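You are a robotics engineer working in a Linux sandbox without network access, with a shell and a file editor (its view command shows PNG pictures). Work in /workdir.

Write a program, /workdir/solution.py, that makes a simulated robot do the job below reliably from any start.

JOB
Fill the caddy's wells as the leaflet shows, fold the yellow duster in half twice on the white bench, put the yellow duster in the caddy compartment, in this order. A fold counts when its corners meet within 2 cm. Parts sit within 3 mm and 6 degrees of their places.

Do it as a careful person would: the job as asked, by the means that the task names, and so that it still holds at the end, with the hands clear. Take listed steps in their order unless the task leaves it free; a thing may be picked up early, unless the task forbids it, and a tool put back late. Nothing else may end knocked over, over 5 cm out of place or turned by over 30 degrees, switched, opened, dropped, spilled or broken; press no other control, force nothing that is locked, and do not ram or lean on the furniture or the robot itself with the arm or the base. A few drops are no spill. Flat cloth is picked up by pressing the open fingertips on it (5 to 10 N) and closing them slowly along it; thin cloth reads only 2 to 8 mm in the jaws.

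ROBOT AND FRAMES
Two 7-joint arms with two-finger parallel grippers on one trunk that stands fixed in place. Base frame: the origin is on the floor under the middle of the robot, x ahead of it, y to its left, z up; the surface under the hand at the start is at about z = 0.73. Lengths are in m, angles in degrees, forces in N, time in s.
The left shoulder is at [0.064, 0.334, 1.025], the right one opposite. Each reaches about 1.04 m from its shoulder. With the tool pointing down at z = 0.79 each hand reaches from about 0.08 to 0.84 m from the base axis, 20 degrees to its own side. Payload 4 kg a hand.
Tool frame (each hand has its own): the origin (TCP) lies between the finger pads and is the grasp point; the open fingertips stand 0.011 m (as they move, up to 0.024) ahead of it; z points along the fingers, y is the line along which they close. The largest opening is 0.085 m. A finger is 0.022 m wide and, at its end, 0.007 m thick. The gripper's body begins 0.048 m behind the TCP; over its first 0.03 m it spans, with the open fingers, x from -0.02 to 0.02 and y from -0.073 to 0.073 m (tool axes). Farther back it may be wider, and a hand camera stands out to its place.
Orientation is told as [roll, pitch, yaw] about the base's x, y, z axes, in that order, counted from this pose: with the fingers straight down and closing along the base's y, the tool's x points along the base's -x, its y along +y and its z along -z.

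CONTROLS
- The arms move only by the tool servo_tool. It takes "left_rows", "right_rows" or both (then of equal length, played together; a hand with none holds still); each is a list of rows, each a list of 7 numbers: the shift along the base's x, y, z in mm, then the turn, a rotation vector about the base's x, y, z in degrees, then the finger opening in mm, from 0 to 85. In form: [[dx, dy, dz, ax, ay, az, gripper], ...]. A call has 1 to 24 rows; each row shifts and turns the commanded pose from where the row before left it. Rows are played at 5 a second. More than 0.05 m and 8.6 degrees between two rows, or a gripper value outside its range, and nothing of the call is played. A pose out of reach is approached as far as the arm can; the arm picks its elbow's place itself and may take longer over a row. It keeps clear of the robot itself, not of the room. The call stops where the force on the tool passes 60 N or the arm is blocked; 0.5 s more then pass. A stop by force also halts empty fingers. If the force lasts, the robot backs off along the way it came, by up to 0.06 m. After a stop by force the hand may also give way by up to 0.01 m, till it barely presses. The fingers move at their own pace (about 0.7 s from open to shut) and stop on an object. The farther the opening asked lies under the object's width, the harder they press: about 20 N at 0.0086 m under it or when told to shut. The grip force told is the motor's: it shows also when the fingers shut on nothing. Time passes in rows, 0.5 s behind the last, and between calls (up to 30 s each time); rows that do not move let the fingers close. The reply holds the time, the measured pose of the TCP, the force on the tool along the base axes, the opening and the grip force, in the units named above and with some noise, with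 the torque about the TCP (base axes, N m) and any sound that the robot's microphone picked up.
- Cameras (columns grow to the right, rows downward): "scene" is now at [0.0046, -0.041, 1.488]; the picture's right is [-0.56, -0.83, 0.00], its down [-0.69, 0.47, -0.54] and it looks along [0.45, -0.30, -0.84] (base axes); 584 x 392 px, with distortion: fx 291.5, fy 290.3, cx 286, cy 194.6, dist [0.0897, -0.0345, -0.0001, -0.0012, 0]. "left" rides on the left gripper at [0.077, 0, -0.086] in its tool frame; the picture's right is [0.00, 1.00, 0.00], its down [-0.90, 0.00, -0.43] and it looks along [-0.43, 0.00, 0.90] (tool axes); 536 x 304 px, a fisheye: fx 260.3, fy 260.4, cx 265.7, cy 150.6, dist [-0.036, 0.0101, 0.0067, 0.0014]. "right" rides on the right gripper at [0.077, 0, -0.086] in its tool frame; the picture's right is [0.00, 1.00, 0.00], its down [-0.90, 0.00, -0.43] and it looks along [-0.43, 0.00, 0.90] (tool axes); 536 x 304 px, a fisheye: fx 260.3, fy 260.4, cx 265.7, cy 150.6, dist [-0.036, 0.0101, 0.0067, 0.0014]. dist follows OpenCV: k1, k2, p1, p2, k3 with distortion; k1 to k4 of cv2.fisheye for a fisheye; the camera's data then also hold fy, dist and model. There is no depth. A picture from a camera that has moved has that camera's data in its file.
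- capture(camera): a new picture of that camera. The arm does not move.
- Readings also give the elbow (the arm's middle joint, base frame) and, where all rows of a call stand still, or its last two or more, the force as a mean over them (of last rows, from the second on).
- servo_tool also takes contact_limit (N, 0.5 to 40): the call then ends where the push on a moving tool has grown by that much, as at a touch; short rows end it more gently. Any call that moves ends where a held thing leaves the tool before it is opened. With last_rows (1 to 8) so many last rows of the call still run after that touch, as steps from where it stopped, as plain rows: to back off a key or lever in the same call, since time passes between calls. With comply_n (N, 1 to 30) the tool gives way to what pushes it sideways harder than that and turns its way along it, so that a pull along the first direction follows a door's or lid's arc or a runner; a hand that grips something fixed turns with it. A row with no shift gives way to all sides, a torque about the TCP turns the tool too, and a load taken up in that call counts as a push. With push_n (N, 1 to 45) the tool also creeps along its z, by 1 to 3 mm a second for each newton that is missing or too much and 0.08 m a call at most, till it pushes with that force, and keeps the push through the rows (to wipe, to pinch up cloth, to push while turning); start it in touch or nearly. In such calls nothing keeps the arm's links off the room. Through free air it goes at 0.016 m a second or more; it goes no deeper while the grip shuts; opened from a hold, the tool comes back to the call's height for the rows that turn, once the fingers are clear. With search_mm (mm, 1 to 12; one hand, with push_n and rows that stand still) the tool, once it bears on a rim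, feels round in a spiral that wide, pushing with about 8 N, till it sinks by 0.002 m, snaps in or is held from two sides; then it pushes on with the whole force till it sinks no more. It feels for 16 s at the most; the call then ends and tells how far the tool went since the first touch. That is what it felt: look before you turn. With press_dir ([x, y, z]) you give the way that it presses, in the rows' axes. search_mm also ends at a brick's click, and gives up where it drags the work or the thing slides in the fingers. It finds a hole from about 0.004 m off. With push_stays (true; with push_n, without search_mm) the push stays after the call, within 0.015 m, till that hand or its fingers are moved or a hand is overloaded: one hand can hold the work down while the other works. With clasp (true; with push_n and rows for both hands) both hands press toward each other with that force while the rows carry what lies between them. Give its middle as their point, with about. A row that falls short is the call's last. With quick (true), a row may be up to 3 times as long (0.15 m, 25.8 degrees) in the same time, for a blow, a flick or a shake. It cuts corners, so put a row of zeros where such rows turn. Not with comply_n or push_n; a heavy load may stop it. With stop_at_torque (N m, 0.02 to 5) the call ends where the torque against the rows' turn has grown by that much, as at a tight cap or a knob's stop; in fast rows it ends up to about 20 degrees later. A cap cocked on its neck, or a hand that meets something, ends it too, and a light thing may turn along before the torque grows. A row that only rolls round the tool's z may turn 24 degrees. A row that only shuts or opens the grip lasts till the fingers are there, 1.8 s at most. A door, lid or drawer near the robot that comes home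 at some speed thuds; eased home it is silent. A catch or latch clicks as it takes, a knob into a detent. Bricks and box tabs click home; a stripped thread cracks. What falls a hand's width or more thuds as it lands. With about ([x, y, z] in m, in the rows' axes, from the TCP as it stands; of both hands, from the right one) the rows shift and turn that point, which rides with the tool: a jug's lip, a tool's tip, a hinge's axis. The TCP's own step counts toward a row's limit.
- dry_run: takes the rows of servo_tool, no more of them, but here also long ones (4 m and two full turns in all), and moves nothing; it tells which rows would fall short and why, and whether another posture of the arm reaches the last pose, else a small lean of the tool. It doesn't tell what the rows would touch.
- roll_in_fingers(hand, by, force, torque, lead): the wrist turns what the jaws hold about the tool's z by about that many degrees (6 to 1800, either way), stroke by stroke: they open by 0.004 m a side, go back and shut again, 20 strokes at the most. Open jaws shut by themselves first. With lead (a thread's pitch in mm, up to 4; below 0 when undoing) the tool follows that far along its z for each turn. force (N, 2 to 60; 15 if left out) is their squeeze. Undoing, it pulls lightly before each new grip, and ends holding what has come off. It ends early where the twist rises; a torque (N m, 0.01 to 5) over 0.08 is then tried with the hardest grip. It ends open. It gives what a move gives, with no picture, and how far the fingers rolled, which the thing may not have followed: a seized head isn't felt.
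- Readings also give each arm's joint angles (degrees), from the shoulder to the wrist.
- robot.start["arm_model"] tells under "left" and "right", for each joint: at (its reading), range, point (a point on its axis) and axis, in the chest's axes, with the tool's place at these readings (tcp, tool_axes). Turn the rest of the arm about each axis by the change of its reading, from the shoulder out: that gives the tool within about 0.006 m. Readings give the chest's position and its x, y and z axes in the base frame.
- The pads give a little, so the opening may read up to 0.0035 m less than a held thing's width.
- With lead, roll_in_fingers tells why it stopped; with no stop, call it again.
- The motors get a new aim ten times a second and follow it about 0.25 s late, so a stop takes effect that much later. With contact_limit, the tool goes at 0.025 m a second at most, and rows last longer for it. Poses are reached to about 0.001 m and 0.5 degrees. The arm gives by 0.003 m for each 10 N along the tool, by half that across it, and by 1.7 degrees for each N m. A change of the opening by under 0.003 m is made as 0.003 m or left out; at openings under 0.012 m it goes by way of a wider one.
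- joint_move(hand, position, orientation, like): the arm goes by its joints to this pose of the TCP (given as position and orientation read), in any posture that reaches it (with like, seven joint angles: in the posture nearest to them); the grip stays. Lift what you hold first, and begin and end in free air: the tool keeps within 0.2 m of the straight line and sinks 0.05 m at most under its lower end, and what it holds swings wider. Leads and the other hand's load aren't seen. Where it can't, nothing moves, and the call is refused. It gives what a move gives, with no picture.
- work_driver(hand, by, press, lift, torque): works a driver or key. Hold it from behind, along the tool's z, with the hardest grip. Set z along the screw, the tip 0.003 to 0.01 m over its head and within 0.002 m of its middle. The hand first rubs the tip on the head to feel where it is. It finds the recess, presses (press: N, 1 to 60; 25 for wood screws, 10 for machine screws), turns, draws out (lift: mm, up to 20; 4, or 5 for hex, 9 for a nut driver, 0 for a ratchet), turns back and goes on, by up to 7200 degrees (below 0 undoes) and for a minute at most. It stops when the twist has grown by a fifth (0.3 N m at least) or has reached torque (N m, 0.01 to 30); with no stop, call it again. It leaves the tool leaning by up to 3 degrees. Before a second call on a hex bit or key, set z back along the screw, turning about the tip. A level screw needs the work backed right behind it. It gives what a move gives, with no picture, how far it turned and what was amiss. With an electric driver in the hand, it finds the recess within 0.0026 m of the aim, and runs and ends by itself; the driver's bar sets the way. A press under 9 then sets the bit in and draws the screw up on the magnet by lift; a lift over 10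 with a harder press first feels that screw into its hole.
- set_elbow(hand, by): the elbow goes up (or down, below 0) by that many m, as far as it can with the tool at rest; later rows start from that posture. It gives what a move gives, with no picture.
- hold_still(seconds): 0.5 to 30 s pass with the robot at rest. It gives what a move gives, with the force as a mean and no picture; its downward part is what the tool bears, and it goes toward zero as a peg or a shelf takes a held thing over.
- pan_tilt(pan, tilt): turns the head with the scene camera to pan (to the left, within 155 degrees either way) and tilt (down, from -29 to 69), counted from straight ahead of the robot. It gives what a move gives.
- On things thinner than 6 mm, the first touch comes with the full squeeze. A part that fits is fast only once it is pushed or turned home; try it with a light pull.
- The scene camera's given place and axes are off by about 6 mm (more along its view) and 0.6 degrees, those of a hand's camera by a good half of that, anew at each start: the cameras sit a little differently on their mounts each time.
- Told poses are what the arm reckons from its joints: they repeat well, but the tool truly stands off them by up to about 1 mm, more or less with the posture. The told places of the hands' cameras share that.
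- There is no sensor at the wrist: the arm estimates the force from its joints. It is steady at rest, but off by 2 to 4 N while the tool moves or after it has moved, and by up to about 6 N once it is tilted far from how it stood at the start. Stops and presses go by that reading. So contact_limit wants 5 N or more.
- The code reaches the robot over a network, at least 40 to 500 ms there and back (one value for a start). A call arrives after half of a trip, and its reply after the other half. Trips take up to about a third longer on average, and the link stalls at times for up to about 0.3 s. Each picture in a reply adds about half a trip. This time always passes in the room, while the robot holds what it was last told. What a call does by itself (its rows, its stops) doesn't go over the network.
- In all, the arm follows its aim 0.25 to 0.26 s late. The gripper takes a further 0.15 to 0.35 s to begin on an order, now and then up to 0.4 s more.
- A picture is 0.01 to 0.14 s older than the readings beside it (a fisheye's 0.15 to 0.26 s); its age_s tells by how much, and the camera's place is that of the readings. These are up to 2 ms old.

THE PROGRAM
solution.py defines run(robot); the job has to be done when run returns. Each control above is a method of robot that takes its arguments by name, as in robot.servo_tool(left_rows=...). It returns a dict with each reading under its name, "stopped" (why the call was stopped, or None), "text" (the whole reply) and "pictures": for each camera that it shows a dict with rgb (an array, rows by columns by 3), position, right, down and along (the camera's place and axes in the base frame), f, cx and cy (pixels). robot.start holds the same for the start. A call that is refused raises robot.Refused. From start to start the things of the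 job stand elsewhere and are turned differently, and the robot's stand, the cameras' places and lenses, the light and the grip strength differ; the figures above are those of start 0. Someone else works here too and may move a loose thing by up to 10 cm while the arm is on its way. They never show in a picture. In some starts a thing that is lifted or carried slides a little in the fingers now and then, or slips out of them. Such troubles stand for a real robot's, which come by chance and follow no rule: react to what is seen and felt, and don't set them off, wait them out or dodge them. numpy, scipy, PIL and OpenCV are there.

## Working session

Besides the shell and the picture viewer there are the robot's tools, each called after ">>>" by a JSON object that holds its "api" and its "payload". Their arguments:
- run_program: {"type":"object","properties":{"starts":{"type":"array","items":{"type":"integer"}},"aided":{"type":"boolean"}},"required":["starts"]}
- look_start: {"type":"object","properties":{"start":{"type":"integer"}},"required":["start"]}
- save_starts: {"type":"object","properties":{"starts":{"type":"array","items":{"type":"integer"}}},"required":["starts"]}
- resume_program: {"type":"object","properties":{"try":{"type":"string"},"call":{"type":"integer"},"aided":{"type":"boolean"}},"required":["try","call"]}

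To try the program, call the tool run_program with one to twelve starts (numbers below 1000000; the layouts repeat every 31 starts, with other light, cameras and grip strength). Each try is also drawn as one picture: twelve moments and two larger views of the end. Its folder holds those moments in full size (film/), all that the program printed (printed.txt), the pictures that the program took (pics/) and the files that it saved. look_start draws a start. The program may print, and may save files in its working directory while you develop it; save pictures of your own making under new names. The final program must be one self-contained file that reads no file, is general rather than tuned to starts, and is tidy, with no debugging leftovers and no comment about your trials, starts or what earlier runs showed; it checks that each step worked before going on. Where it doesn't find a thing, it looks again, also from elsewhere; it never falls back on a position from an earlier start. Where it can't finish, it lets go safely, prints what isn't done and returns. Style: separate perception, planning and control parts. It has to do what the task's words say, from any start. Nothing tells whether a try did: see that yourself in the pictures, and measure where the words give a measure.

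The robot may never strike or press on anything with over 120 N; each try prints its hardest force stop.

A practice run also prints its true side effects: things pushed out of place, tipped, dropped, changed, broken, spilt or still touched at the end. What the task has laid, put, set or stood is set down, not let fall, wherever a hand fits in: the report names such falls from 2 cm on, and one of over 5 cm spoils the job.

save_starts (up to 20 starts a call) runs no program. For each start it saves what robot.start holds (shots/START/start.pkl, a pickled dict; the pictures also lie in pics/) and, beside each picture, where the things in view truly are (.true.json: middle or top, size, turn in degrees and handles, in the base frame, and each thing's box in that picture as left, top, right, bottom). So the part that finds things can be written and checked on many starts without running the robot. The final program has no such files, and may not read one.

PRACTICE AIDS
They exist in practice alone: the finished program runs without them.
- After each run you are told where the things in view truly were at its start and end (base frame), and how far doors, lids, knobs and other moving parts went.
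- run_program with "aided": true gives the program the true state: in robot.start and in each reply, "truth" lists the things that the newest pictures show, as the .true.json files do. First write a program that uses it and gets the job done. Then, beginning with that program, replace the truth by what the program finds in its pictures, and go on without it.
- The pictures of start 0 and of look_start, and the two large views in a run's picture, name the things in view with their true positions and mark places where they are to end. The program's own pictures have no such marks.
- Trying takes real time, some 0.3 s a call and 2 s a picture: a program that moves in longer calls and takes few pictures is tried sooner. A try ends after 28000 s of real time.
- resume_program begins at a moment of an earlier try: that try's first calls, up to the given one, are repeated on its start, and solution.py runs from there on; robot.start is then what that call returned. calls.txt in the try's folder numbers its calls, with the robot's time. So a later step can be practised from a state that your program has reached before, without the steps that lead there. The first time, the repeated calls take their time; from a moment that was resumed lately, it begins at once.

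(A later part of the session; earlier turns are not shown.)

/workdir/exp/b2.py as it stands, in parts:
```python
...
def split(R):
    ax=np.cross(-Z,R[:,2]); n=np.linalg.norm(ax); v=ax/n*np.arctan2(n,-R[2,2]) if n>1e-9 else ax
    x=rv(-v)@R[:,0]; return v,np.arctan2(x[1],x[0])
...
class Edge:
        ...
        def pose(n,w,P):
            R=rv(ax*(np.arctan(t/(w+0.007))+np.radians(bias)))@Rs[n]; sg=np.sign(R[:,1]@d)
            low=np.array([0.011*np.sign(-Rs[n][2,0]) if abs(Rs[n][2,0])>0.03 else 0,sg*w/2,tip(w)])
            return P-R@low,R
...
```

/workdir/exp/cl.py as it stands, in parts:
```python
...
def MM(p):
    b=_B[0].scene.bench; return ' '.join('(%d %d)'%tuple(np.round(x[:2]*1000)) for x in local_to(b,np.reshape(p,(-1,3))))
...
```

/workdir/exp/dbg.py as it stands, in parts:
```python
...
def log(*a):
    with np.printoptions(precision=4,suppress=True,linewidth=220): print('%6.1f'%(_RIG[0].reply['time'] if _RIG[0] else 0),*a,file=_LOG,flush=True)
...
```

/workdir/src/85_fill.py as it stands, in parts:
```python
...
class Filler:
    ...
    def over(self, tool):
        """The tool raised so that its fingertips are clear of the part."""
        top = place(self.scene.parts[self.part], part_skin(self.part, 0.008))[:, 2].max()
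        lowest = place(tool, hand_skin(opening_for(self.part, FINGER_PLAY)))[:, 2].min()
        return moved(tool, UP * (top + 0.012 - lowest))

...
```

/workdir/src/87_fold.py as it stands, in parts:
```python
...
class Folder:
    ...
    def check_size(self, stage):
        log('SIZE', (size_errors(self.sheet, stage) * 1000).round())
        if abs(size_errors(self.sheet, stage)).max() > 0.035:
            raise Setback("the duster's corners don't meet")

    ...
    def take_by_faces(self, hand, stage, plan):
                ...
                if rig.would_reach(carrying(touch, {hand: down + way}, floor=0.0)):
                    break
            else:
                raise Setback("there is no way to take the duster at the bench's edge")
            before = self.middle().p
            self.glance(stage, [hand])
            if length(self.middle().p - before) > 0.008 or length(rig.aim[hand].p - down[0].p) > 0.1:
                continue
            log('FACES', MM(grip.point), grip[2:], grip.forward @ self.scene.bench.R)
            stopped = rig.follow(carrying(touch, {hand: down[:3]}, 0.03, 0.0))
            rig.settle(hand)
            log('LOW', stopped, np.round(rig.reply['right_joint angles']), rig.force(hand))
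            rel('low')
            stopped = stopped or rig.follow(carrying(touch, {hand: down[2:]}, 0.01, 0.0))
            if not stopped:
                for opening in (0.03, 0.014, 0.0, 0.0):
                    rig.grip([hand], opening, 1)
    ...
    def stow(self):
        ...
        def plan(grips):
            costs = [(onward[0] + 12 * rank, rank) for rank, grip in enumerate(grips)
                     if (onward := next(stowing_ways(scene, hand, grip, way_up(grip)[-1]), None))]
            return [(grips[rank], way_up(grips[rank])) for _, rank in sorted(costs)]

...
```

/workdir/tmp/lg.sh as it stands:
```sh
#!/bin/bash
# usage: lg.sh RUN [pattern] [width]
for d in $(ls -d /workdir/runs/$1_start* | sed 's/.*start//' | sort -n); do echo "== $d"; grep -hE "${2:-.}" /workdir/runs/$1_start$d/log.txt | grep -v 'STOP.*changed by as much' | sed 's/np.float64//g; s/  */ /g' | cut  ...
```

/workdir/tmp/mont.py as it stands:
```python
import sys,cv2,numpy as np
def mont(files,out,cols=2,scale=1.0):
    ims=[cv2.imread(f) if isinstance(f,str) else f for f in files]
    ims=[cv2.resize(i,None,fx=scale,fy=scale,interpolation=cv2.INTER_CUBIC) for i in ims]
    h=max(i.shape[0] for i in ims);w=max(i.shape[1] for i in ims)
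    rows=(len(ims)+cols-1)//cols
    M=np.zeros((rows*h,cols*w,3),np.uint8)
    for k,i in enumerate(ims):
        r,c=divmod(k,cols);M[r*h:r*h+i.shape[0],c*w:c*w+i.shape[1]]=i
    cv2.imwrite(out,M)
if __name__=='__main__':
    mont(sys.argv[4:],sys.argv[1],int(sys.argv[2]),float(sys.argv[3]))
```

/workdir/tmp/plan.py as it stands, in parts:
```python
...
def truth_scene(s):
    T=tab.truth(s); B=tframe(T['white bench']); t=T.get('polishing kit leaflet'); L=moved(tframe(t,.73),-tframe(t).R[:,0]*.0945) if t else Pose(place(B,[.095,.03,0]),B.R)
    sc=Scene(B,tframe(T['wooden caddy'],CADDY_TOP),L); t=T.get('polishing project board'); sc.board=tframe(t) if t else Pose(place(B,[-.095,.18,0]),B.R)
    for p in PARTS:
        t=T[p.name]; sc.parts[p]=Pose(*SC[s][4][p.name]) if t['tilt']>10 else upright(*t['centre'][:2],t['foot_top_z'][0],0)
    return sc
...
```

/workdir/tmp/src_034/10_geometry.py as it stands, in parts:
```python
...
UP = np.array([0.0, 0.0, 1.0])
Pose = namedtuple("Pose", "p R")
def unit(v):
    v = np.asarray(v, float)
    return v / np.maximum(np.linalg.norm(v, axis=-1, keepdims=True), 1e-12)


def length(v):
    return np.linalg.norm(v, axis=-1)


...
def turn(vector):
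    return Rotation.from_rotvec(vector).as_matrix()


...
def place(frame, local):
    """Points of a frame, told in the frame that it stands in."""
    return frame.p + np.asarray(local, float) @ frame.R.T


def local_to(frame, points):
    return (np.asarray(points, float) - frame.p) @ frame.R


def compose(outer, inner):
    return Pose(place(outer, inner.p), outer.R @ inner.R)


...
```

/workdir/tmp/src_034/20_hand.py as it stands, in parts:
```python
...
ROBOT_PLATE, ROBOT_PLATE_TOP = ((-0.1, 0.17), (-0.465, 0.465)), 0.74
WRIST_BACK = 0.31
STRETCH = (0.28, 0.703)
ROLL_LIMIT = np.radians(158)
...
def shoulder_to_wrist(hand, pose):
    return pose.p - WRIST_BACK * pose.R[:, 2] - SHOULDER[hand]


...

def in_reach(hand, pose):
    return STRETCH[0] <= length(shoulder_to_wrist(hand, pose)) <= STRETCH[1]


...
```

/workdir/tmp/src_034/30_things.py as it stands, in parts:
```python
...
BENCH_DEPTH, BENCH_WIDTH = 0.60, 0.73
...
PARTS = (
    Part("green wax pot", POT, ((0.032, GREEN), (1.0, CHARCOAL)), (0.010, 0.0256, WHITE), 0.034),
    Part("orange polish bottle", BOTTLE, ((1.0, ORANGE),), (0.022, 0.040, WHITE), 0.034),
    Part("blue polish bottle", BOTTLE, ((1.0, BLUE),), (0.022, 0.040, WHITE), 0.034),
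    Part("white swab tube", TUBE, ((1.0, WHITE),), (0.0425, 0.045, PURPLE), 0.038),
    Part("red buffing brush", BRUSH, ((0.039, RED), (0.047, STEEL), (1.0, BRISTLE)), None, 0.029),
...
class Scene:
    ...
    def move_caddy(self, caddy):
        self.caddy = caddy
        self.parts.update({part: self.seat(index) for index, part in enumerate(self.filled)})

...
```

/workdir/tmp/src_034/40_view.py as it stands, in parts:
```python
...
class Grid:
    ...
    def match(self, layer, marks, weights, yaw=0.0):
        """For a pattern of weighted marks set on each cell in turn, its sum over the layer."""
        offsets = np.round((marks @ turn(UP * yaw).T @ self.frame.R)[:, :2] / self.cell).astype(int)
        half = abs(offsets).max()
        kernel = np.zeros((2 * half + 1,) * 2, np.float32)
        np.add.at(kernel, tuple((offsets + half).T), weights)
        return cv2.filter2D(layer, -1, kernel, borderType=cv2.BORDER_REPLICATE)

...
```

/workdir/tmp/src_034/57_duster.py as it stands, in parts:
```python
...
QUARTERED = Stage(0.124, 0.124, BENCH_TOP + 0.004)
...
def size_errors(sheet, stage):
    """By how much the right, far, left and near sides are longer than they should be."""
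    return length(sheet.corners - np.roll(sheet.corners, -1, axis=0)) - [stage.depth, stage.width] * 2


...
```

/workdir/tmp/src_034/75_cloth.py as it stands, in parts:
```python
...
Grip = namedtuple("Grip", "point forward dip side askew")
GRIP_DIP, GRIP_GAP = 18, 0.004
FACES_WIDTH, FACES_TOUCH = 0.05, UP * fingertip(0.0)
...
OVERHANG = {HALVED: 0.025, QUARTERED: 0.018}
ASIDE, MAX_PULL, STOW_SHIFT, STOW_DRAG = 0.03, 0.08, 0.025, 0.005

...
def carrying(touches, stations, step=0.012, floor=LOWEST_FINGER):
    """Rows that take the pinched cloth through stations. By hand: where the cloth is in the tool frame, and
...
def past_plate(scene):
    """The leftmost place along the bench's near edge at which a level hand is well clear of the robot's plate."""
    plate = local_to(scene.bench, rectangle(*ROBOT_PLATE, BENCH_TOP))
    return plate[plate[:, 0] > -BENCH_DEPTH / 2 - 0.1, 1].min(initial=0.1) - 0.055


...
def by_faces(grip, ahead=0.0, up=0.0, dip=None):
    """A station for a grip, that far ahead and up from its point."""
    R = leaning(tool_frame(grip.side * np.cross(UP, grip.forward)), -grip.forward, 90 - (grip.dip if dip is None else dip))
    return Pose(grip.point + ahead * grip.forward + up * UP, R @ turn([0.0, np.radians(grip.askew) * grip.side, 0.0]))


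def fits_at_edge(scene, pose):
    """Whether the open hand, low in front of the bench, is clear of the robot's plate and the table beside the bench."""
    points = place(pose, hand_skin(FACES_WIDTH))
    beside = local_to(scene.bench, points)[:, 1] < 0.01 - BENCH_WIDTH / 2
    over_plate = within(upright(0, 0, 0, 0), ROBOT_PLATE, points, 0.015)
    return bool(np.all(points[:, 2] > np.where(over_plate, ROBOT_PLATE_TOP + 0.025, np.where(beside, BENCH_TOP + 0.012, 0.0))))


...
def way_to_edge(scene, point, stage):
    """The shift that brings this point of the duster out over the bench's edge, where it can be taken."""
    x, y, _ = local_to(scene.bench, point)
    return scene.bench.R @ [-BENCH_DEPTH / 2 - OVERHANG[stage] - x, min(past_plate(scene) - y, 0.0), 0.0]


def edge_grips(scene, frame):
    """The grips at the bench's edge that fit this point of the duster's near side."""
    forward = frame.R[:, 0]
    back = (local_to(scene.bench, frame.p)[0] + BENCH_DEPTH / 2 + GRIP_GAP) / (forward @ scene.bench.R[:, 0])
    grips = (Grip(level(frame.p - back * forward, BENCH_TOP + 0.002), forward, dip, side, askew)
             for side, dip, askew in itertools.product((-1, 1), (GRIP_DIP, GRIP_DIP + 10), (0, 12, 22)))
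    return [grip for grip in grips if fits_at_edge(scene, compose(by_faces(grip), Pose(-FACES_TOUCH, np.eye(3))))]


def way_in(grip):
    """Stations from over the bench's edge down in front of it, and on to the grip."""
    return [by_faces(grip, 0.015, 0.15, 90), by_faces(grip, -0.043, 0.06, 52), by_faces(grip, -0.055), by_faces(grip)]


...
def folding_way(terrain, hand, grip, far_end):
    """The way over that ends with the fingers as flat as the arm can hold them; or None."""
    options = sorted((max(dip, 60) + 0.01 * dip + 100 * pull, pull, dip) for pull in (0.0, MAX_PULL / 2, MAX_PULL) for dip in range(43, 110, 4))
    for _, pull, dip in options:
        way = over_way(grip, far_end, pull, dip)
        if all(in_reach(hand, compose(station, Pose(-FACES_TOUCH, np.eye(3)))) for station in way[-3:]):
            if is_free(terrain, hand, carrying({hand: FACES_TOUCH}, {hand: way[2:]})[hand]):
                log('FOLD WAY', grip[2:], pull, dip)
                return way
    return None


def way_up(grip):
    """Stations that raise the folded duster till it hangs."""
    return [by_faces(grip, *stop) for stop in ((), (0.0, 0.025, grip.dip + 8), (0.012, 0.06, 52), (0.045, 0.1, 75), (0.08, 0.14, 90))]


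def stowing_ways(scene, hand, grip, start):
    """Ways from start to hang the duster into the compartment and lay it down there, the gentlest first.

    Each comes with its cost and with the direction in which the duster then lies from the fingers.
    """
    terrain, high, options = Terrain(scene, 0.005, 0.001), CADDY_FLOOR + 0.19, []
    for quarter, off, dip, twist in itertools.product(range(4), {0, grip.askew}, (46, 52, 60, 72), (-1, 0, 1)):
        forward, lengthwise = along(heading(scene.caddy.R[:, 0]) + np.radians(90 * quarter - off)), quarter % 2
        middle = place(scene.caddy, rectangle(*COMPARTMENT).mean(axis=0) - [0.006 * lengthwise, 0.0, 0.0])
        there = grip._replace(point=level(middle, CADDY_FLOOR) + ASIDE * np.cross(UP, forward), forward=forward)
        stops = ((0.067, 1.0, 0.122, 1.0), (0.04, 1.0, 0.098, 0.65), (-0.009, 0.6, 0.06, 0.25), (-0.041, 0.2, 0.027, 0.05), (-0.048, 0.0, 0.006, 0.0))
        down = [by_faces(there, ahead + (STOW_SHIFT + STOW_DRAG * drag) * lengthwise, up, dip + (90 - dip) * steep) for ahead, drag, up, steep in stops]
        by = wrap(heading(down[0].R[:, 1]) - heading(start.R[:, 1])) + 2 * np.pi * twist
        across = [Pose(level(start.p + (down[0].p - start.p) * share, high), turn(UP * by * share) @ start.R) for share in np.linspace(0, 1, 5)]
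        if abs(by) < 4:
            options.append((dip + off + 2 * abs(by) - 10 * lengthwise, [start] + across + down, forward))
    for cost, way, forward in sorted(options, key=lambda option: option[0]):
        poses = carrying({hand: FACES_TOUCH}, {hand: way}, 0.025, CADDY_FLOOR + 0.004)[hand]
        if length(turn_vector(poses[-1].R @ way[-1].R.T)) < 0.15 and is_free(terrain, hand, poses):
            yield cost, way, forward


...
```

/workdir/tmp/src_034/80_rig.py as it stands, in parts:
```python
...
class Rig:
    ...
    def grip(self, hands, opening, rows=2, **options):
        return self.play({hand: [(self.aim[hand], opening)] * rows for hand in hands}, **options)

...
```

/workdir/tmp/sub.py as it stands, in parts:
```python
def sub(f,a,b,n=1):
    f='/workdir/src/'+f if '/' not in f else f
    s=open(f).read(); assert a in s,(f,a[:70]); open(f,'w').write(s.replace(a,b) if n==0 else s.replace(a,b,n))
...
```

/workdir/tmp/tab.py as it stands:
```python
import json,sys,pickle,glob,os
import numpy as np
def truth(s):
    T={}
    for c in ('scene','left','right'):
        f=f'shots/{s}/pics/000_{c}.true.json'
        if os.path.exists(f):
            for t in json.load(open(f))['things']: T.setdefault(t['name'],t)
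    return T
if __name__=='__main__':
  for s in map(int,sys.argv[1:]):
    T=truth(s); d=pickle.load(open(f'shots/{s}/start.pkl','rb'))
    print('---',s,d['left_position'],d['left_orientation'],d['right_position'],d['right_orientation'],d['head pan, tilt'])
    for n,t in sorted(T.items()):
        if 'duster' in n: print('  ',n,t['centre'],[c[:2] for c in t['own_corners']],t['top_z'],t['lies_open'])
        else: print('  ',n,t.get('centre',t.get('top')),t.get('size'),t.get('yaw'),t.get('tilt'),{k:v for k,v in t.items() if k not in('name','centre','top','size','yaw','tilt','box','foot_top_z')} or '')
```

```bash
cd /workdir; for d in runs/035_*; do echo $d; cut -c1-200 $d/log.txt | head -14; done 2>/dev/null | head -90
```

```text
runs/035_start10
   6.6 BENCH [0.689 0.085 0.73 ] 45.00000000000001 0.045000000000000005
  30.5 TRY -0.15 0 None 19 35 15 73 -9 73 -49 | -81 106 -60 122 -10 -6 39 | 26 47 25 66 -19 71 -47
  47.5 TRY -0.15 12 None 16 42 22 63 -23 87 -40 | -46 75 -15 111 -82 57 90 | 18 52 21 54 -26 84 -43
  64.4 TRY -0.15 22 None 9 48 18 54 -28 98 -39 | -43 75 -14 100 -68 62 73 | 10 59 17 43 -30 96 -44
  82.4 TRY -0.1 0 None 30 32 24 80 -14 71 -50 | -82 111 -58 129 -2 -14 36 | 35 45 32 71 -23 70 -48
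  99.3 TRY -0.1 12 None 25 38 29 72 -26 84 -40 | -38 75 -6 120 -92 66 102 | 25 48 26 64 -29 80 -44
 116.2 TRY -0.1 22 None 16 43 24 64 -30 93 -38 | -38 74 -7 110 -77 66 85 | 17 54 20 55 -33 90 -43
 134.1 TRY -0.05 0 None 39 30 30 84 -16 70 -52 | -82 115 -53 136 6 -24 34 | -4 53 -60 76 -134 -76 80
 151.2 MOVES ['same OK 32 37 15 71 -9 73 -62 14s']
 166.9 TRY -0.05 12 None 20 33 11 77 -16 78 -51 | -78 106 -55 126 -30 -1 60 | 25 44 16 70 -22 74 -51
 183.8 TRY -0.05 22 None 16 38 14 72 -25 86 -44 | -45 78 -18 117 -78 52 93 | 18 49 13 64 -27 83 -47
 185.1 END cpu 2
runs/035_start19
   5.0 BENCH [0.689 0.014 0.73 ] 45.00000000000001 0.045000000000000005
  30.6 TRY -0.15 0 None 9 34 10 75 -6 72 -44 | -85 99 -57 115 -21 10 47 | 18 44 19 69 -14 69 -43
  49.5 TRY -0.15 12 None 6 41 17 63 -18 87 -35 | -58 77 -22 103 -64 53 75 | 10 51 16 56 -21 83 -39
  68.2 TRY -0.15 22 None 0 48 14 53 -23 99 -34 | -52 77 -16 91 -56 66 64 | 4 58 13 44 -25 96 -39
  87.6 TRY -0.1 0 None 20 30 20 82 -10 69 -44 | -88 103 -56 123 -26 2 57 | 26 41 26 77 -18 66 -43
 106.2 TRY -0.1 12 None 15 37 24 73 -22 83 -35 | -50 74 -10 112 -77 61 90 | 17 47 22 67 -25 79 -38
 125.0 TRY -0.1 22 None 8 42 20 64 -26 94 -33 | -47 74 -9 102 -65 66 76 | 10 52 18 56 -29 90 -37
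 144.7 TRY -0.05 0 None 29 27 25 89 -12 67 -47 | -91 108 -55 131 -18 -7 54 | -16 55 -67 81 -130 -77 82
 158.9 MOVES ['same OK 24 33 13 77 -8 70 -55 11s']
 176.0 TRY -0.05 12 None 13 32 11 80 -15 78 -44 | -74 87 -39 120 -59 26 84 | 17 42 12 74 -18 73 -46
 195.1 TRY -0.05 22 None 7 37 11 74 -21 87 -38 | -55 77 -20 111 -61 53 79 | 11 47 10 66 -24 83 -41
 196.7 END cpu 2
runs/035_start2
   4.5 BENCH [0.653 0.049 0.73 ] 45.00000000000001 0.045000000000000005
  26.9 TRY -0.15 0 None 15 30 12 83 -7 68 -47 | -88 103 -56 123 -16 1 48 | 25 41 24 77 -17 65 -44
  42.6 TRY -0.15 12 None 14 36 22 73 -20 83 -36 | -53 75 -13 112 -75 58 89 | 16 46 21 67 -24 79 -39
  58.2 TRY -0.15 22 None 7 42 18 65 -25 93 -33 | -49 75 -11 102 -63 65 75 | 9 52 17 57 -28 90 -38
  74.6 TRY -0.1 0 None 28 27 23 89 -11 67 -47 | -91 108 -54 131 -14 -7 50 | -15 53 -65 81 -132 -76 83
  88.8 MOVES ['same OK 24 33 12 77 -7 70 -56 12s']
 103.2 TRY -0.1 12 None 12 31 10 81 -14 77 -44 | -74 87 -39 120 -60 27 85 | 16 42 11 75 -18 72 -46
 118.8 TRY -0.1 22 None 7 37 10 74 -21 87 -39 | -55 77 -20 110 -61 53 79 | 11 47 10 66 -24 83 -41
 135.2 TRY -0.05 0 None 30 23 16 94 -7 64 -57 | -92 111 -48 137 5 -13 37 | 40 36 31 88 -20 61 -49
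 151.2 TRY -0.05 12 None 30 29 29 88 -23 76 -40 | -45 78 -4 129 -89 65 114 | 27 39 22 82 -25 71 -44
 166.8 TRY -0.05 22 None 18 33 21 82 -26 85 -37 | -43 75 -5 119 -75 64 96 | 19 43 18 76 -30 79 -39
 167.9 END cpu 2
runs/035_start28
   6.7 BENCH [0.653 0.12  0.73 ] 45.00000000000001 0.045000000000000005
  16.7 REARRANGE [ 37.  34.  37.  80. -21.  73. -43.]
  20.4 REARRANGED [ 24.  32.  13.  79.  -8.  70. -55.] 
  37.4 TRY -0.15 0 None 24 32 13 79 -8 70 -55 | -80 109 -56 130 11 -15 23 | 32 44 26 72 -19 69 -51
  56.0 TRY -0.15 12 None 22 37 23 72 -23 82 -42 | -48 77 -18 119 -88 54 102 | 22 48 20 64 -25 79 -46
  74.7 TRY -0.15 22 None 13 43 18 64 -27 92 -40 | -43 75 -14 110 -73 59 84 | 15 53 16 55 -30 89 -44
  94.9 TRY -0.1 0 None 36 29 24 84 -12 69 -55 | -80 113 -52 136 12 -25 26 | 32 40 16 77 -11 65 -60
 113.8 TRY -0.1 12 None 21 33 13 78 -17 78 -50 | -78 106 -55 126 -34 0 64 | -10 62 -70 68 -136 -83 85
 128.2 MOVES ['same OK 24 41 15 64 -20 83 -54 11s']
 145.1 TRY -0.1 22 None 16 38 13 72 -24 86 -45 | -47 78 -21 118 -76 50 92 | 18 49 12 64 -27 83 -48
 164.4 TRY -0.05 0 None 38 26 18 88 -9 67 -63 | -82 117 -46 137 26 -20 20 | 50 41 39 82 -27 66 -52
 167.8 REARRANGE [ 41.  32.  37.  84. -29.  78. -44.]
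 172.2 REARRANGED [ 15.  30.  -6.  83.  -8.  73. -62.] 
 187.5 TRY -0.05 12 None 15 30 -6 83 -8 73 -62 | -77 109 -51 133 9 -10 26 | 26 41 8 75 -17 70 -58
runs/035_start3
   7.5 BENCH [0.724 0.12  0.73 ] 45.00000000000001 0.045000000000000005
  31.5 TRY -0.15 0 None 21 41 15 62 -10 78 -52 | -73 108 -63 120 -2 -11 30 | 27 53 26 53 -21 78 -51
  48.6 TRY -0.15 12 None 17 48 22 50 -24 93 -45 | -42 76 -20 109 -87 52 89 | 17 59 20 39 -27 91 -49
  65.7 TRY -0.15 22 None 10 54 17 40 -29 103 -45 | -40 76 -18 98 -71 58 72 | 12 62 16 35 -31 95 -49
  83.5 TRY -0.1 0 None 30 38 24 69 -15 76 -52 | -72 111 -60 127 8 -20 22 | 34 51 32 59 -24 76 -52
 100.8 TRY -0.1 12 None 25 44 28 60 -28 88 -45 | -36 75 -13 117 -97 60 100 | 24 55 23 49 -28 86 -50
 117.9 TRY -0.1 22 None 16 49 20 52 -30 97 -45 | -35 75 -13 107 -80 61 82 | 16 61 18 38 -33 97 -50
 135.9 TRY -0.05 0 None 38 36 27 74 -16 73 -56 | -67 111 -53 134 21 -33 12 | 42 49 36 65 -28 74 -53
 153.5 TRY -0.05 12 None 32 41 32 67 -30 86 -46 | -20 76 1 125 -106 78 106 | 32 52 30 58 -33 83 -50
 170.6 TRY -0.05 22 None 24 45 26 61 -34 94 -44 | -25 74 -3 115 -91 71 93 | 23 56 23 50 -36 92 -49
 171.9 END cpu 2
runs/035_start5
   4.6 BENCH [0.689 0.014 0.73 ] 45.00000000000001 0.045000000000000005
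  27.7 TRY -0.15 0 None 0 34 -5 74 3 72 -51 | -86 102 -60 114 5 9 23 | 10 44 4 69 -3 68 -51
  44.1 TRY -0.15 12 None -1 41 2 63 -9 85 -42 | -72 86 -43 103 -38 35 56 | 4 51 4 56 -12 82 -44
  60.8 TRY -0.15 22 None -4 48 2 53 -15 96 -38 | -60 81 -30 91 -42 56 54 | 0 58 3 44 -17 94 -42
  77.8 TRY -0.1 0 None 13 29 9 82 -5 68 -48 | -88 103 -56 123 -11 2 42 | 24 41 22 76 -15 66 -46
  94.2 TRY -0.1 12 None 13 36 19 73 -19 82 -37 | -56 76 -17 112 -73 54 88 | 15 46 18 66 -22 78 -40
 110.6 TRY -0.1 22 None 6 42 16 64 -24 93 -34 | -50 76 -14 102 -61 63 74 | 8 52 15 56 -27 90 -38
 127.8 TRY -0.05 0 None 27 26 22 89 -10 67 -48 | -91 108 -54 131 -11 -7 48 | -14 52 -62 81 -134 -74 84
 145.2 MOVES ['same OK 24 34 13 77 -8 71 -56 15s']
 160.4 TRY -0.05 12 None 12 31 10 80 -15 77 -44 | -74 88 -39 120 -59 26 85 | 16 42 12 74 -18 73 -46
 176.8 TRY -0.05 22 None 7 37 10 74 -21 87 -39 | -55 77 -20 111 -61 53 80 | 11 47 11 66 -24 83 -42
 178.1 END cpu 2
```

```bash
cd /workdir; tmp/lg.sh 034 "VAR|FACES|LOW|FOLD WAY|JOINTS|REL fold2|REL end|STOW " 130; cat tmp/plan.py | head -30
```

```text
== 51
 0.0 VAR [0.0, -0.005, 0.035, 0.08]
 651.9 FOLD WAY (18, -1, 0) 0.08 59
 658.0 FACES (-304 -36) (18, -1, 0) [0.9989 0.0467 0. ]
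 665.1 LOW None [-94. 99. -53. 122. -4. 12. 38.] [-3.5 -1.4 2.7]
 686.4 JOINTS [ 26. 73. 15. 40. 0. 95. -60.] [0.425, -0.1581, 1.1441] (-174 -30)
 698.0 REL fold2 (-139 -91 1) (-159 -102 2) (-163 -99 1) (-142 -81 2) max 28 top 23 
== 78
 0.0 VAR [0.028, 0.005, 0.005, 0.08]
 401.7 FOLD WAY (18, -1, 0) 0.08 75
 406.4 FACES (-304 -64) (18, -1, 0) [1. 0.0094 0. ]
 412.6 LOW None [-80. 108. -56. 126. 16. -11. 16.] [-2.4 -0.8 -1.4]
 430.0 JOINTS [ 28. 70. 19. 40. -11. 84. -62.] [0.4129, -0.148, 1.164] (-184 -63)
 440.3 REL fold2 (-153 -126 3) (-155 -131 2) (-156 -128 1) (-160 -117 4) max 14 top 19 
 474.3 FACES (-304 -36) (18, -1, 0) [0.9966 0.0823 0. ]
 480.6 LOW None [-80. 108. -57. 127. -4. -8. 37.] [-2.2 0.4 -0.4]
 492.7 STOW 45 [0.0626 0.998 0. ] 52.00000000000001
 508.9 JOINTS [ 11. 58. -9. 81. -31. 63. 44.] [0.411, -0.2668, 1.248]
 520.3 REL end (-257 119 25) (-262 120 21) (-260 121 21) (-251 128 25) max 14 top 38 
== 81
 0.0 VAR [0.028, 0.005, 0.005, 0.08]
 361.8 FOLD WAY (18, -1, 0) 0.08 75
 366.5 FACES (-304 -145) (18, -1, 0) [0.9996 0.0276 0. ]
 372.8 LOW None [-84. 98. -56. 114. -23. 12. 49.] [3.6 0.8 2.8]
 390.0 JOINTS [ 20. 70. 18. 41. -8. 82. -54.] [0.4331, -0.1969, 1.1669] (-176 -142)
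 399.2 REL fold2 (-145 -206 2) (-155 -210 2) (-158 -209 1) (-150 -199 3) max 13 top 19 
 432.5 FACES (-304 -115) (18, -1, 0) [0.9947 0.1029 0. ]
 438.6 LOW None [-73. 86. -40. 114. -62. 29. 85.] [3.1 3.2 3.2]
== 96
 0.0 VAR [0.028, -0.005, 0.035, 0.08]
 360.6 FOLD WAY (18, -1, 0) 0.08 83
 365.1 FACES (-304 -57) (18, -1, 0) [0.9994 0.0353 0. ]
 371.1 LOW None [-63. 103. -50. 131. 35. -30. -8.] [-2.5 2.9 2. ]
 387.8 JOINTS [ 32. 68. 13. 44. -10. 76. -66.] [0.3939, -0.1291, 1.183] (-175 -52)
 398.4 REL fold2 (-144 -116 2) (-151 -120 2) (-154 -117 1) (-148 -110 3) max 11 top 18 
 450.6 FACES (-304 -99) (18, -1, 0) [0.9966 0.0829 0. ]
 456.6 LOW None [-72. 109. -61. 122. -3. -10. 33.] [1.1 3.5 1.2]
 468.4 STOW 45 [0.0002 1. 0. ] 52.00000000000001
 485.4 JOINTS [ 19. 66. -10. 61. -28. 71. 34.] [0.4239, -0.2111, 1.1989]
 496.2 REL end (-227 109 17) (-228 114 17) (-225 116 16) (-223 116 18) max 8 top 33 
== 120
 0.0 VAR [0.028, -0.005, 0.035, 0.08]
== 130
 0.0 VAR [0.042, 0.005, 0.005, 0.08]
 94.5 EXC Traceback (most recent call last): | File "solution.py", line 2484, in worked | step(*arguments) | ~~~~^^^^^^^^^^^^ | Fi
== 133
 0.0 VAR [0.042, 0.005, 0.005, 0.08]
 399.8 FOLD WAY (18, -1, 22) 0.0 47
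 405.4 FACES (-304 -161) (18, -1, 22) [0.9983 0.0581 0. ]
 412.1 LOW None [-148. 82. -30. 112. -1. 58. 53.] [ 1.4 0.1 -0.9]
 432.3 JOINTS [-28. 68. -7. 65. 3. 95. -74.] [0.401, -0.52, 1.1821] (-95 -149)
 443.3 REL fold2 (-69 -215 2) (-68 -212 2) (-71 -209 1) (-73 -205 3) max 11 top 17 
 482.0 FACES (-304 -188) (18, -1, 0) [0.9975 0.0712 0. ]
 488.9 LOW None [-141. 74. -3. 122. -40. 58. 99.] [-0.8 0.7 3.4]
 502.1 STOW 45 [0.0003 1. 0. ] 52.0
 519.9 JOINTS [-49. 59. -47. 137. 9. 15. 6.] [0.2892, -0.6059, 1.2451]
 532.2 REL end (-227 117 18) (-223 114 17) (-221 117 16) (-219 126 19) max 13 top 47 
== 156
 0.0 VAR [0.042, -0.005, 0.035, 0.08]
 113.5 EXC Traceback (most recent call last): | File "solution.py", line 2484, in worked | step(*arguments) | ~~~~^^^^^^^^^^^^ | F
== 181
 0.0 VAR [0.042, -0.005, 0.035, 0.08]
 477.2 FOLD WAY (18, -1, 0) 0.08 75
 485.7 FACES (-304 -57) (18, -1, 0) [0.9995 0.0319 0. ]
 491.9 LOW None [-77. 104. -54. 126. 37. -12. -7.] [ 3.3 -1. 1.2]
 509.3 JOINTS [ 25. 71. 5. 38. 2. 85. -66.] [0.422, -0.1651, 1.162] (-175 -53)
 519.0 REL fold2 (-147 -116 3) (-152 -115 2) (-155 -114 1) (-151 -107 4) max 10 top 18 
 551.6 FACES (-304 -10) (18, -1, 0) [0.9972 0.0744 0. ]
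 557.7 LOW None [-78. 107. -52. 131. 22. -14. 13.] [ 1.5 -2. 0.5]
 569.6 STOW 45 [0.002 1. 0. ] 52.00000000000001
 586.8 JOINTS [ 8. 63. -18. 72. -20. 66. 37.] [0.4301, -0.2829, 1.219]
 597.8 REL end (-226 105 18) (-224 109 17) (-224 111 16) (-219 112 20) max 10 top 47 
== 227
 0.0 VAR [0.0, -0.005, 0.035, 0.0]
 466.1 FOLD WAY (18, -1, 0) 0.0 91
 471.9 FACES (-304 -77) (18, -1, 0) [0.9991 0.0412 0. ]
 478.9 LOW None [-81. 109. -56. 128. 4. -10. 30.] [-2.4 0.2 0.9]
 497.4 JOINTS [ 33. 68. 24. 45. -25. 70. -57.] [0.394, -0.1238, 1.177] (-93 -68)
 510.2 REL fold2 (-65 -131 3) (-70 -130 2) (-74 -129 1) (-70 -124 4) max 10 top 17 
 550.3 FACES (-304 -68) (18, -1, 0) [1. 0.0077 0. ]
 557.8 LOW None [-82. 113. -57. 131. -4. -17. 40.] [-1.4 -0.1 0.8]
 571.9 STOW 53 [-0.0412 0.9992 0. ] 60.00000000000001
 591.7 JOINTS [ 7. 89. -87. 46. -123. -86. 176.] [0.478, -0.2879, 1.0411]
 620.4 REL end (-167 94 18) (-164 98 17) (-162 102 16) (-160 100 19) max 9 top 32 
== 284
 0.0 VAR [0.028, -0.005, 0.035, 0.0]
 345.4 FOLD WAY (18, -1, 0) 0.0 91
 354.4 FACES (-304 -158) (18, -1, 0) [0.9991 0.0427 0. ]
 360.8 LOW None [-79. 92. -50. 110. -45. 20. 68.] [-4.3 -2. 2.8]
 377.4 JOINTS [ 21. 68. 21. 44. -21. 69. -48.] [0.4289, -0.1971, 1.1781] (-96 -149)
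 387.7 REL fold2 (-67 -208 3) (-69 -206 2) (-73 -204 1) (-72 -201 4) max 9 top 16 
 424.3 FACES (-304 -121) (18, -1, 0) [0.9954 0.0961 0. ]
 430.8 LOW None [-70. 83. -35. 113. -69. 35. 90.] [-4.8 -2.5 3.3]
 443.3 STOW 42 [0.9928 0.1202 0. ] 52.00000000000001
 458.9 JOINTS [-22. 65. -59. 129. -40. -35. 3.] [0.4081, -0.4819, 1.2071]
 470.5 REL end (-221 103 17) (-219 100 17) (-216 98 16) (-214 96 19) max 10 top 37 
== 313
 0.0 VAR [0.042, 0.005, 0.005, 0.0]
 424.6 FOLD WAY (18, -1, 0) 0.0 95
 430.1 FACES (-304 -64) (18, -1, 0) [0.9967 0.0808 0. ]
 437.2 LOW None [-64. 101. -50. 127. 43. -24. -16.] [-1.1 1.6 0. ]
 455.6 JOINTS [ 30. 70. 7. 37. -9. 68. -65.] [0.4069, -0.1368, 1.165] (-94 -47)
 468.8 REL fold2 (-61 -109 2) (-71 -106 2) (-76 -103 1) (-65 -101 3) max 15 top 19 
 536.7 FACES (-304 -85) (18, -1, 0) [0.9915 0.1305 0. ]
 543.5 LOW None [-70. 106. -60. 121. 7. -8. 22.] [0.3 0.2 1. ]
 557.4 STOW 45 [0.002 1. 0. ] 52.00000000000001
 575.5 JOINTS [ 15. 65. -20. 65. -19. 66. 29.] [0.43, -0.2369, 1.202]
 588.2 REL end (-228 118 18) (-223 123 17) (-221 126 16) (-222 126 19) max 11 top 38 
from dev import *
import time
SC=pickle.load(open('tmp/sc23.pkl','rb'))
def truth_scene(s):
    T=tab.truth(s); B=tframe(T['white bench']); t=T.get('polishing kit leaflet'); L=moved(tframe(t,.73),-tframe(t).R[:,0]*.0945) if t else Pose(place(B,[.095,.03,0]),B.R)
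    sc=Scene(B,tframe(T['wooden caddy'],CADDY_TOP),L); t=T.get('polishing project board'); sc.board=tframe(t) if t else Pose(place(B,[-.095,.18,0]),B.R)
    for p in PARTS:
        t=T[p.name]; sc.parts[p]=Pose(*SC[s][4][p.name]) if t['tilt']>10 else upright(*t['centre'][:2],t['foot_top_z'][0],0)
    return sc
if __name__=='__main__':
  for s in (map(int,sys.argv[1:]) if sys.argv[1:] else range(31)):
    sc=truth_scene(s); rolls={h:0 for h in HANDS}; hc={h:0 for h in HANDS}; o=[]; t0=time.time()
    for k,p in enumerate(PARTS):
        for n in range(6):
            R=next_transfers(sc,p,rolls,hc)
            if not R: o.append('NONE'); break
            t=R[0]; hold=hold_of(t.pick,sc.parts[t.part]); o.append('%s%s%s %.1f t%d/%d'%(t.part.name[0],'C' if t.well is None else 'W',t.hand[0],t.cost,round(np.degrees(np.arcsin(t.pick.R[2,0]))),round(hold_tilt(hold))))
            hc={h:1.5*(h!=t.hand) for h in HANDS}; rolls[t.hand]=wrist_roll(t.hand,t.put); sc.parts[t.part]=compose(t.put,hold)
            if t.well is not None: break
        sc.filled.append(p); sc.parts[p]=sc.seat(k)
    print(s,' | '.join(o),round(time.time()-t0,1))
```

```bash
cd /workdir; cat tmp/dev.py | head -30; cat > tmp/u13.py <<'E'
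from plan import *
import glob,re
def margin(pose):
    arm=shoulder_to_wrist('right',pose); d=length(arm)
    return np.degrees(np.arccos(pose.R[:,2]@arm/d)-np.arccos((d*d+.3143**2-.4208**2)/(2*d*.3143)))
rows=[]
for d in sorted(glob.glob('runs/035_*')):
    s=int(d.split('start')[1]); sc=truth_scene(s)
    for l in open(d+'/log.txt'):
        m=re.match(r'\s*\S+ TRY (\S+) (\d+) \S+ (.*)\|(.*)\|(.*)',l)
        if not m: continue
        y,a=float(m[1]),int(m[2]); grip=Grip(place(sc.bench,[-.304,y,.002]),sc.bench.R[:,0],18,-1,a)
        t={'right':FACES_TOUCH}
        dn=[margin(p) for p in carrying(t,{'right':way_in(grip)},floor=0)['right']]; up=[margin(p) for p in carrying(t,{'right':way_up(grip)},floor=0)['right']]
        rows.append((min(dn+up),s,y,a,round(min(dn)),round(dn[-1]),round(min(up)),m[3].split()[2],m[4],m[5].split()[5]))
for r in sorted(rows): print(round(r[0]),*r[1:])
E
python3 tmp/u13.py 2>&1 || PYTHONPATH=tmp:$PYTHONPATH python3 tmp/u13.py
```

```text
import sys,glob,json,pickle,os
sys.path.insert(0,'/workdir/tmp')
from mont import mont
import tab
for _f in sorted(glob.glob('/workdir/src/*.py')): exec(compile(open(_f).read(),_f,'exec'))
np.set_printoptions(precision=4,suppress=True,linewidth=200)
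CAM_IN_TOOL=Pose(np.array([0.077,0,-0.086]),np.array([[0,1,0],[-0.9028,0,-0.43],[-0.43,0,0.9028]]).T)
def loadv(png,opening=0.085,mount=(0,)*6):
    p=json.load(open(png[:-4]+'.json')); p['rgb']=cv2.imread(png)[...,::-1].copy()
    v=View(p)
    if 'scene' in png: return v
    return View(p,compose(v.told,inverse(CAM_IN_TOOL)),opening,mount)
def show(v,S=2,mask=False):
    im=np.clip(v.colour[...,::-1]*220,0,255).astype(np.uint8)
    if mask: im[...,2]=np.where(v.valid>0,im[...,2],160)
    return cv2.resize(im,None,fx=S,fy=S,interpolation=cv2.INTER_CUBIC)
def dots(im,px,S=2,c=(0,255,0),r=1):
    for p in np.reshape(px,(-1,2)):
        if np.all(abs(p)<5000): cv2.circle(im,tuple(np.round(((p+0.5)*S-0.5)*16).astype(int)),int(r*16),c,-1,cv2.LINE_AA,4)
    return im
def start_views(s):
    d=pickle.load(open(f'/workdir/shots/{s}/start.pkl','rb')); V={'scene':View(d['pictures']['scene'])}
    for h in HANDS:
        V[h]=View(d['pictures'][h],Pose(np.array(d[h+'_position']),Rotation.from_euler('xyz',d[h+'_orientation'],degrees=True).as_matrix()@np.diag([-1.,1,-1])),0.085)
    return V
def tframe(t,z=None):
    p=t.get('centre',t.get('top')); return upright(p[0],p[1],p[2] if z is None else z,np.radians(t['yaw']+90))
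def pview(f,mount=None):
    d=pickle.load(open(f,'rb')); m=mount if mount is not None else d['mount']
    v=View(d['pic']) if d['tool'] is None else View(d['pic'],Pose(*d['tool']),d['opening'],m)
-44 3 -0.05 0 -37 -35 -44 27  -67 111 -53 134 21 -33 12  74
-38 10 -0.05 0 -31 -31 -38 30  -82 115 -53 136 6 -24 34  -76
-38 28 -0.1 0 -31 -31 -38 24  -80 113 -52 136 12 -25 26  65
-34 28 -0.05 0 -34 -34 -32 18  -82 117 -46 137 26 -20 20  66
-32 3 -0.1 0 -30 -25 -32 24  -72 111 -60 127 8 -20 22  76
-30 28 -0.15 0 -27 -21 -30 13  -80 109 -56 130 11 -15 23  69
-30 10 -0.1 0 -27 -21 -30 24  -82 111 -58 129 -2 -14 36  70
-27 5 -0.05 0 -18 -15 -27 22  -91 108 -54 131 -11 -7 48  -74
-27 19 -0.05 0 -18 -15 -27 25  -91 108 -55 131 -18 -7 54  -77
-27 2 -0.1 0 -17 -15 -27 23  -91 108 -54 131 -14 -7 50  -76
-26 28 -0.05 12 -17 -17 -26 -6  -77 109 -51 133 9 -10 26  70
-24 2 -0.05 0 -24 -24 -24 16  -92 111 -48 137 5 -13 37  61
-21 3 -0.15 0 -19 -15 -21 15  -73 108 -63 120 -2 -11 30  78
-19 10 -0.15 0 -15 -12 -19 15  -81 106 -60 122 -10 -6 39  71
-16 3 -0.05 12 -14 -11 -16 32  -20 76 1 125 -106 78 106  83
-15 5 -0.1 0 -11 -6 -15 9  -88 103 -56 123 -11 2 42  66
-15 19 -0.1 0 -11 -6 -15 20  -88 103 -56 123 -26 2 57  66
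-15 2 -0.15 0 -11 -6 -15 12  -88 103 -56 123 -16 1 48  65
-14 28 -0.1 12 -11 -7 -14 13  -78 106 -55 126 -34 0 64  -83
-14 10 -0.05 12 -11 -7 -14 11  -78 106 -55 126 -30 -1 60  74
-11 2 -0.05 12 -6 -2 -11 29  -45 78 -4 129 -89 65 114  71
-5 3 -0.1 12 -3 -1 -5 28  -36 75 -13 117 -97 60 100  86
-5 5 -0.15 0 -1 2 -5 -5  -86 102 -60 114 5 9 23  68
-5 19 -0.15 0 -1 2 -5 10  -85 99 -57 115 -21 10 47  69
-4 28 -0.05 22 -1 2 -4 5  -68 96 -46 124 -59 14 86  -84
-3 28 -0.15 12 0 2 -3 23  -48 77 -18 119 -88 54 102  79
-3 10 -0.1 12 0 2 -3 29  -38 75 -6 120 -92 66 102  80
0 5 -0.05 12 4 7 0 10  -74 88 -39 120 -59 26 85  73
0 19 -0.05 12 4 7 0 11  -74 87 -39 120 -59 26 84  73
0 2 -0.1 12 5 7 0 10  -74 87 -39 120 -60 27 85  72
5 3 -0.15 12 7 8 5 22  -42 76 -20 109 -87 52 89  91
5 3 -0.05 22 7 9 5 26  -25 74 -3 115 -91 71 93  92
7 10 -0.15 12 10 11 7 22  -46 75 -15 111 -82 57 90  84
7 28 -0.1 22 10 12 7 13  -47 78 -21 118 -76 50 92  83
7 10 -0.05 22 10 12 7 14  -45 78 -18 117 -78 52 93  83
10 5 -0.1 12 14 16 10 19  -56 76 -17 112 -73 54 88  78
10 19 -0.1 12 14 16 10 24  -50 74 -10 112 -77 61 90  79
10 2 -0.05 22 14 16 10 21  -43 75 -5 119 -75 64 96  79
10 2 -0.15 12 14 16 10 22  -53 75 -13 112 -75 58 89  79
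15 3 -0.1 22 17 18 15 20  -35 75 -13 107 -80 61 82  97
17 28 -0.15 22 19 21 17 18  -43 75 -14 110 -73 59 84  89
17 10 -0.1 22 19 21 17 24  -38 74 -7 110 -77 66 85  90
19 5 -0.15 12 23 24 19 2  -72 86 -43 103 -38 35 56  82
19 19 -0.15 12 23 24 19 17  -58 77 -22 103 -64 53 75  83
20 5 -0.05 22 23 25 20 10  -55 77 -20 111 -61 53 80  83
20 19 -0.05 22 23 25 20 11  -55 77 -20 111 -61 53 79  83
20 2 -0.1 22 23 25 20 10  -55 77 -20 110 -61 53 79  83
24 3 -0.15 22 26 27 24 17  -40 76 -18 98 -71 58 72  95
26 10 -0.15 22 28 29 26 18  -43 75 -14 100 -68 62 73  96
29 5 -0.1 22 32 33 29 16  -50 76 -14 102 -61 63 74  90
29 19 -0.1 22 32 33 29 20  -47 74 -9 102 -65 66 76  90
29 2 -0.15 22 32 33 29 18  -49 75 -11 102 -63 65 75  90
37 5 -0.15 22 40 41 37 2  -60 81 -30 91 -42 56 54  94
37 19 -0.15 22 40 41 37 14  -52 77 -16 91 -56 66 64  96
```

```bash
cd /workdir; cat > tmp/e.py <<'E'
from sub import *
sub('src/20_hand.py','WRIST_BACK = 0.31\n','UPPER_ARM, FOREARM, WRIST_BACK = 0.421, 0.314, 0.31\n')
sub('src/20_hand.py','''def in_reach(hand, pose):''','''def wrist_bend(hand, pose):
    """The least that the wrist is bent, in degrees, wherever the elbow is. Where this passes 0, the wrist may flip over."""
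    arm = shoulder_to_wrist(hand, pose)
    forearm = (arm @ arm + FOREARM ** 2 - UPPER_ARM ** 2) / (2 * length(arm) * FOREARM)
    return np.degrees(np.arccos(pose.R[:, 2] @ unit(arm)) - np.arccos(np.clip(forearm, -1, 1)))


def in_reach(hand, pose):''')
sub('src/75_cloth.py','GRIP_DIP, GRIP_GAP = 18, 0.004','GRIP_DIP, GRIP_GAP, GRIP_ASKEW = 18, 0.004, (0, 12, 22)')
sub('src/75_cloth.py','(GRIP_DIP, GRIP_DIP + 10), (0, 12, 22)))','(GRIP_DIP, GRIP_DIP + 10), GRIP_ASKEW))')
sub('src/75_cloth.py','ASIDE, MAX_PULL, STOW_SHIFT, STOW_DRAG = 0.03, 0.08, 0.025, 0.005','ASIDE, MAX_PULL, STOW_SHIFT, STOW_DRAG = 0.03, 0.08, -0.005, 0.035')
sub('src/75_cloth.py','''    x, y, _ = local_to(scene.bench, point)
    return scene.bench.R @ [-BENCH_DEPTH / 2 - OVERHANG[stage] - x, min(past_plate(scene) - y, 0.0), 0.0]
''','''    x, y, _ = local_to(scene.bench, point)
    leftmost = min(past_plate(scene), lifting_place(scene)) if stage is QUARTERED else past_plate(scene)
    return scene.bench.R @ [-BENCH_DEPTH / 2 - OVERHANG[stage] - x, min(leftmost - y, 0.0), 0.0]
''')
sub('src/75_cloth.py','''def stowing_ways(''','''def least_bend(grip):
    """How near the right wrist comes to being straight on the way up."""
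    return min(wrist_bend("right", tool_at(station)) for station in way_up(grip))


def lifting_place(scene):
    """The leftmost place along the bench's near edge from which the duster is raised with the wrist well bent."""
    for y in np.arange(0.05, -0.2, -0.01):
        point = place(scene.bench, [-BENCH_DEPTH / 2 - GRIP_GAP, y, 0.0])
        if least_bend(Grip(point, scene.bench.R[:, 0], GRIP_DIP, -1, GRIP_ASKEW[1])) > 7:
            break
    return y


def stowing_ways(''')
sub('src/75_cloth.py','''def fits_at_edge(''','''def tool_at(station):
    """The tool's pose while the jaws hold the duster by its faces at a station."""
    return Pose(station.p - station.R @ FACES_TOUCH, station.R)


def fits_at_edge(''')
sub('src/75_cloth.py','compose(by_faces(grip), Pose(-FACES_TOUCH, np.eye(3)))','tool_at(by_faces(grip))')
sub('src/75_cloth.py','compose(station, Pose(-FACES_TOUCH, np.eye(3)))','tool_at(station)')
sub('src/87_fold.py','costs = [(onward[0] + 12 * rank, rank) for rank, grip in enumerate(grips)','costs = [(onward[0] + 12 * rank + 6 * np.clip(6 - least_bend(grip), 0, 8), rank) for rank, grip in enumerate(grips)')
sub('src/87_fold.py','''        if abs(size_errors(self.sheet, stage)).max() > 0.035:
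''','''        errors = size_errors(self.sheet, stage)
        if errors.max() > 0.035 or errors.min() < -0.05:
''')
sub('src/87_fold.py',"log('FACES', MM(grip.point), grip[2:], grip.forward @ self.scene.bench.R)","log('FACES', MM(grip.point), grip[2:], grip.forward @ self.scene.bench.R, round(least_bend(grip)))")
E
PYTHONPATH=tmp python3 tmp/e.py; cat > tmp/u14.py <<'E'
from plan import *
log=lambda *a:0
hand='right'
for s in map(int,sys.argv[1:]) if sys.argv[1:] else range(31):
    sc=truth_scene(s); sc.filled=list(PARTS); sc.move_caddy(sc.caddy); o=[]
    y=min(past_plate(sc),lifting_place(sc))
    for yaw in (0,5):
        fr=Pose(place(sc.bench,[-.308,y,0]),sc.bench.R@turn(UP*np.radians(yaw))); grips=edge_grips(sc,fr)
        costs=[(onward[0]+12*rank+6*np.clip(6-least_bend(grip),0,8),rank,onward[0]) for rank,grip in enumerate(grips[:4]) if (onward:=next(stowing_ways(sc,hand,grip,way_up(grip)[-1]),None))]
        c,r,oc=min(costs); o.append((grips[r][2:],round(oc),round(least_bend(grips[r]))))
    print(s,round(past_plate(sc),2),round(lifting_place(sc),2),o,flush=True)
E
python3 tmp/u14.py
```

```text
0 -0.14 -0.07 [((18, -1, 12), 45, 21), ((18, -1, 0), 45, 6)]
1 -0.14 -0.07 [((18, -1, 12), 45, 21), ((18, -1, 0), 45, 6)]
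2 0.05 -0.13 [((18, -1, 12), 45, 8), ((18, -1, 12), 45, 16)]
3 0.05 -0.17 [((18, -1, 12), 45, 8), ((18, -1, 12), 45, 17)]
4 0.05 -0.13 [((18, -1, 12), 45, 8), ((18, -1, 12), 45, 16)]
5 0.05 -0.08 [((18, -1, 12), 42, 7), ((18, -1, 12), 42, 16)]
6 0.05 -0.13 [((18, -1, 12), 36, 8), ((18, -1, 12), 36, 16)]
7 0.05 -0.08 [((18, -1, 12), 45, 7), ((18, -1, 12), 45, 16)]
8 0.05 -0.13 [((18, -1, 12), 45, 8), ((18, -1, 12), 45, 16)]
9 -0.19 -0.12 [((18, -1, 12), 45, 21), ((18, -1, 0), 45, 6)]
10 0.05 -0.15 [((18, -1, 12), 45, 7), ((18, -1, 12), 45, 16)]
11 0.05 -0.08 [((18, -1, 12), 45, 7), ((18, -1, 12), 45, 16)]
12 -0.14 -0.07 [((18, -1, 12), 45, 21), ((18, -1, 0), 45, 6)]
13 0.05 -0.0 [((18, -1, 12), 45, 7), ((18, -1, 12), 45, 15)]
14 0.05 -0.0 [((18, -1, 12), 45, 7), ((18, -1, 12), 45, 15)]
15 -0.19 -0.12 [((18, -1, 12), 45, 21), ((18, -1, 0), 45, 6)]
16 0.05 -0.1 [((18, -1, 12), 45, 7), ((18, -1, 12), 45, 16)]
17 -0.14 -0.07 [((18, -1, 12), 45, 21), ((18, -1, 0), 45, 6)]
18 0.05 -0.13 [((18, -1, 12), 45, 8), ((18, -1, 12), 45, 16)]
19 0.05 -0.08 [((18, -1, 12), 46, 7), ((18, -1, 12), 45, 16)]
20 0.05 -0.0 [((18, -1, 12), 45, 7), ((18, -1, 12), 45, 15)]
21 0.05 -0.13 [((18, -1, 12), 45, 8), ((18, -1, 12), 45, 16)]
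22 0.05 -0.13 [((18, -1, 12), 45, 8), ((18, -1, 12), 45, 16)]
23 0.05 -0.13 [((18, -1, 12), 45, 8), ((18, -1, 12), 45, 16)]
24 0.05 -0.13 [((18, -1, 12), 42, 8), ((18, -1, 12), 42, 16)]
25 -0.14 -0.07 [((18, -1, 12), 45, 21), ((18, -1, 0), 45, 6)]
26 0.05 -0.1 [((18, -1, 12), 45, 7), ((18, -1, 12), 45, 16)]
27 -0.19 -0.12 [((18, -1, 12), 45, 21), ((18, -1, 0), 45, 6)]
28 0.05 -0.19 [((18, -1, 12), 42, 5), ((18, -1, 12), 42, 14)]
29 0.05 -0.13 [((18, -1, 12), 45, 8), ((18, -1, 12), 45, 16)]
30 -0.19 -0.12 [((18, -1, 12), 45, 21), ((18, -1, 0), 45, 6)]
```

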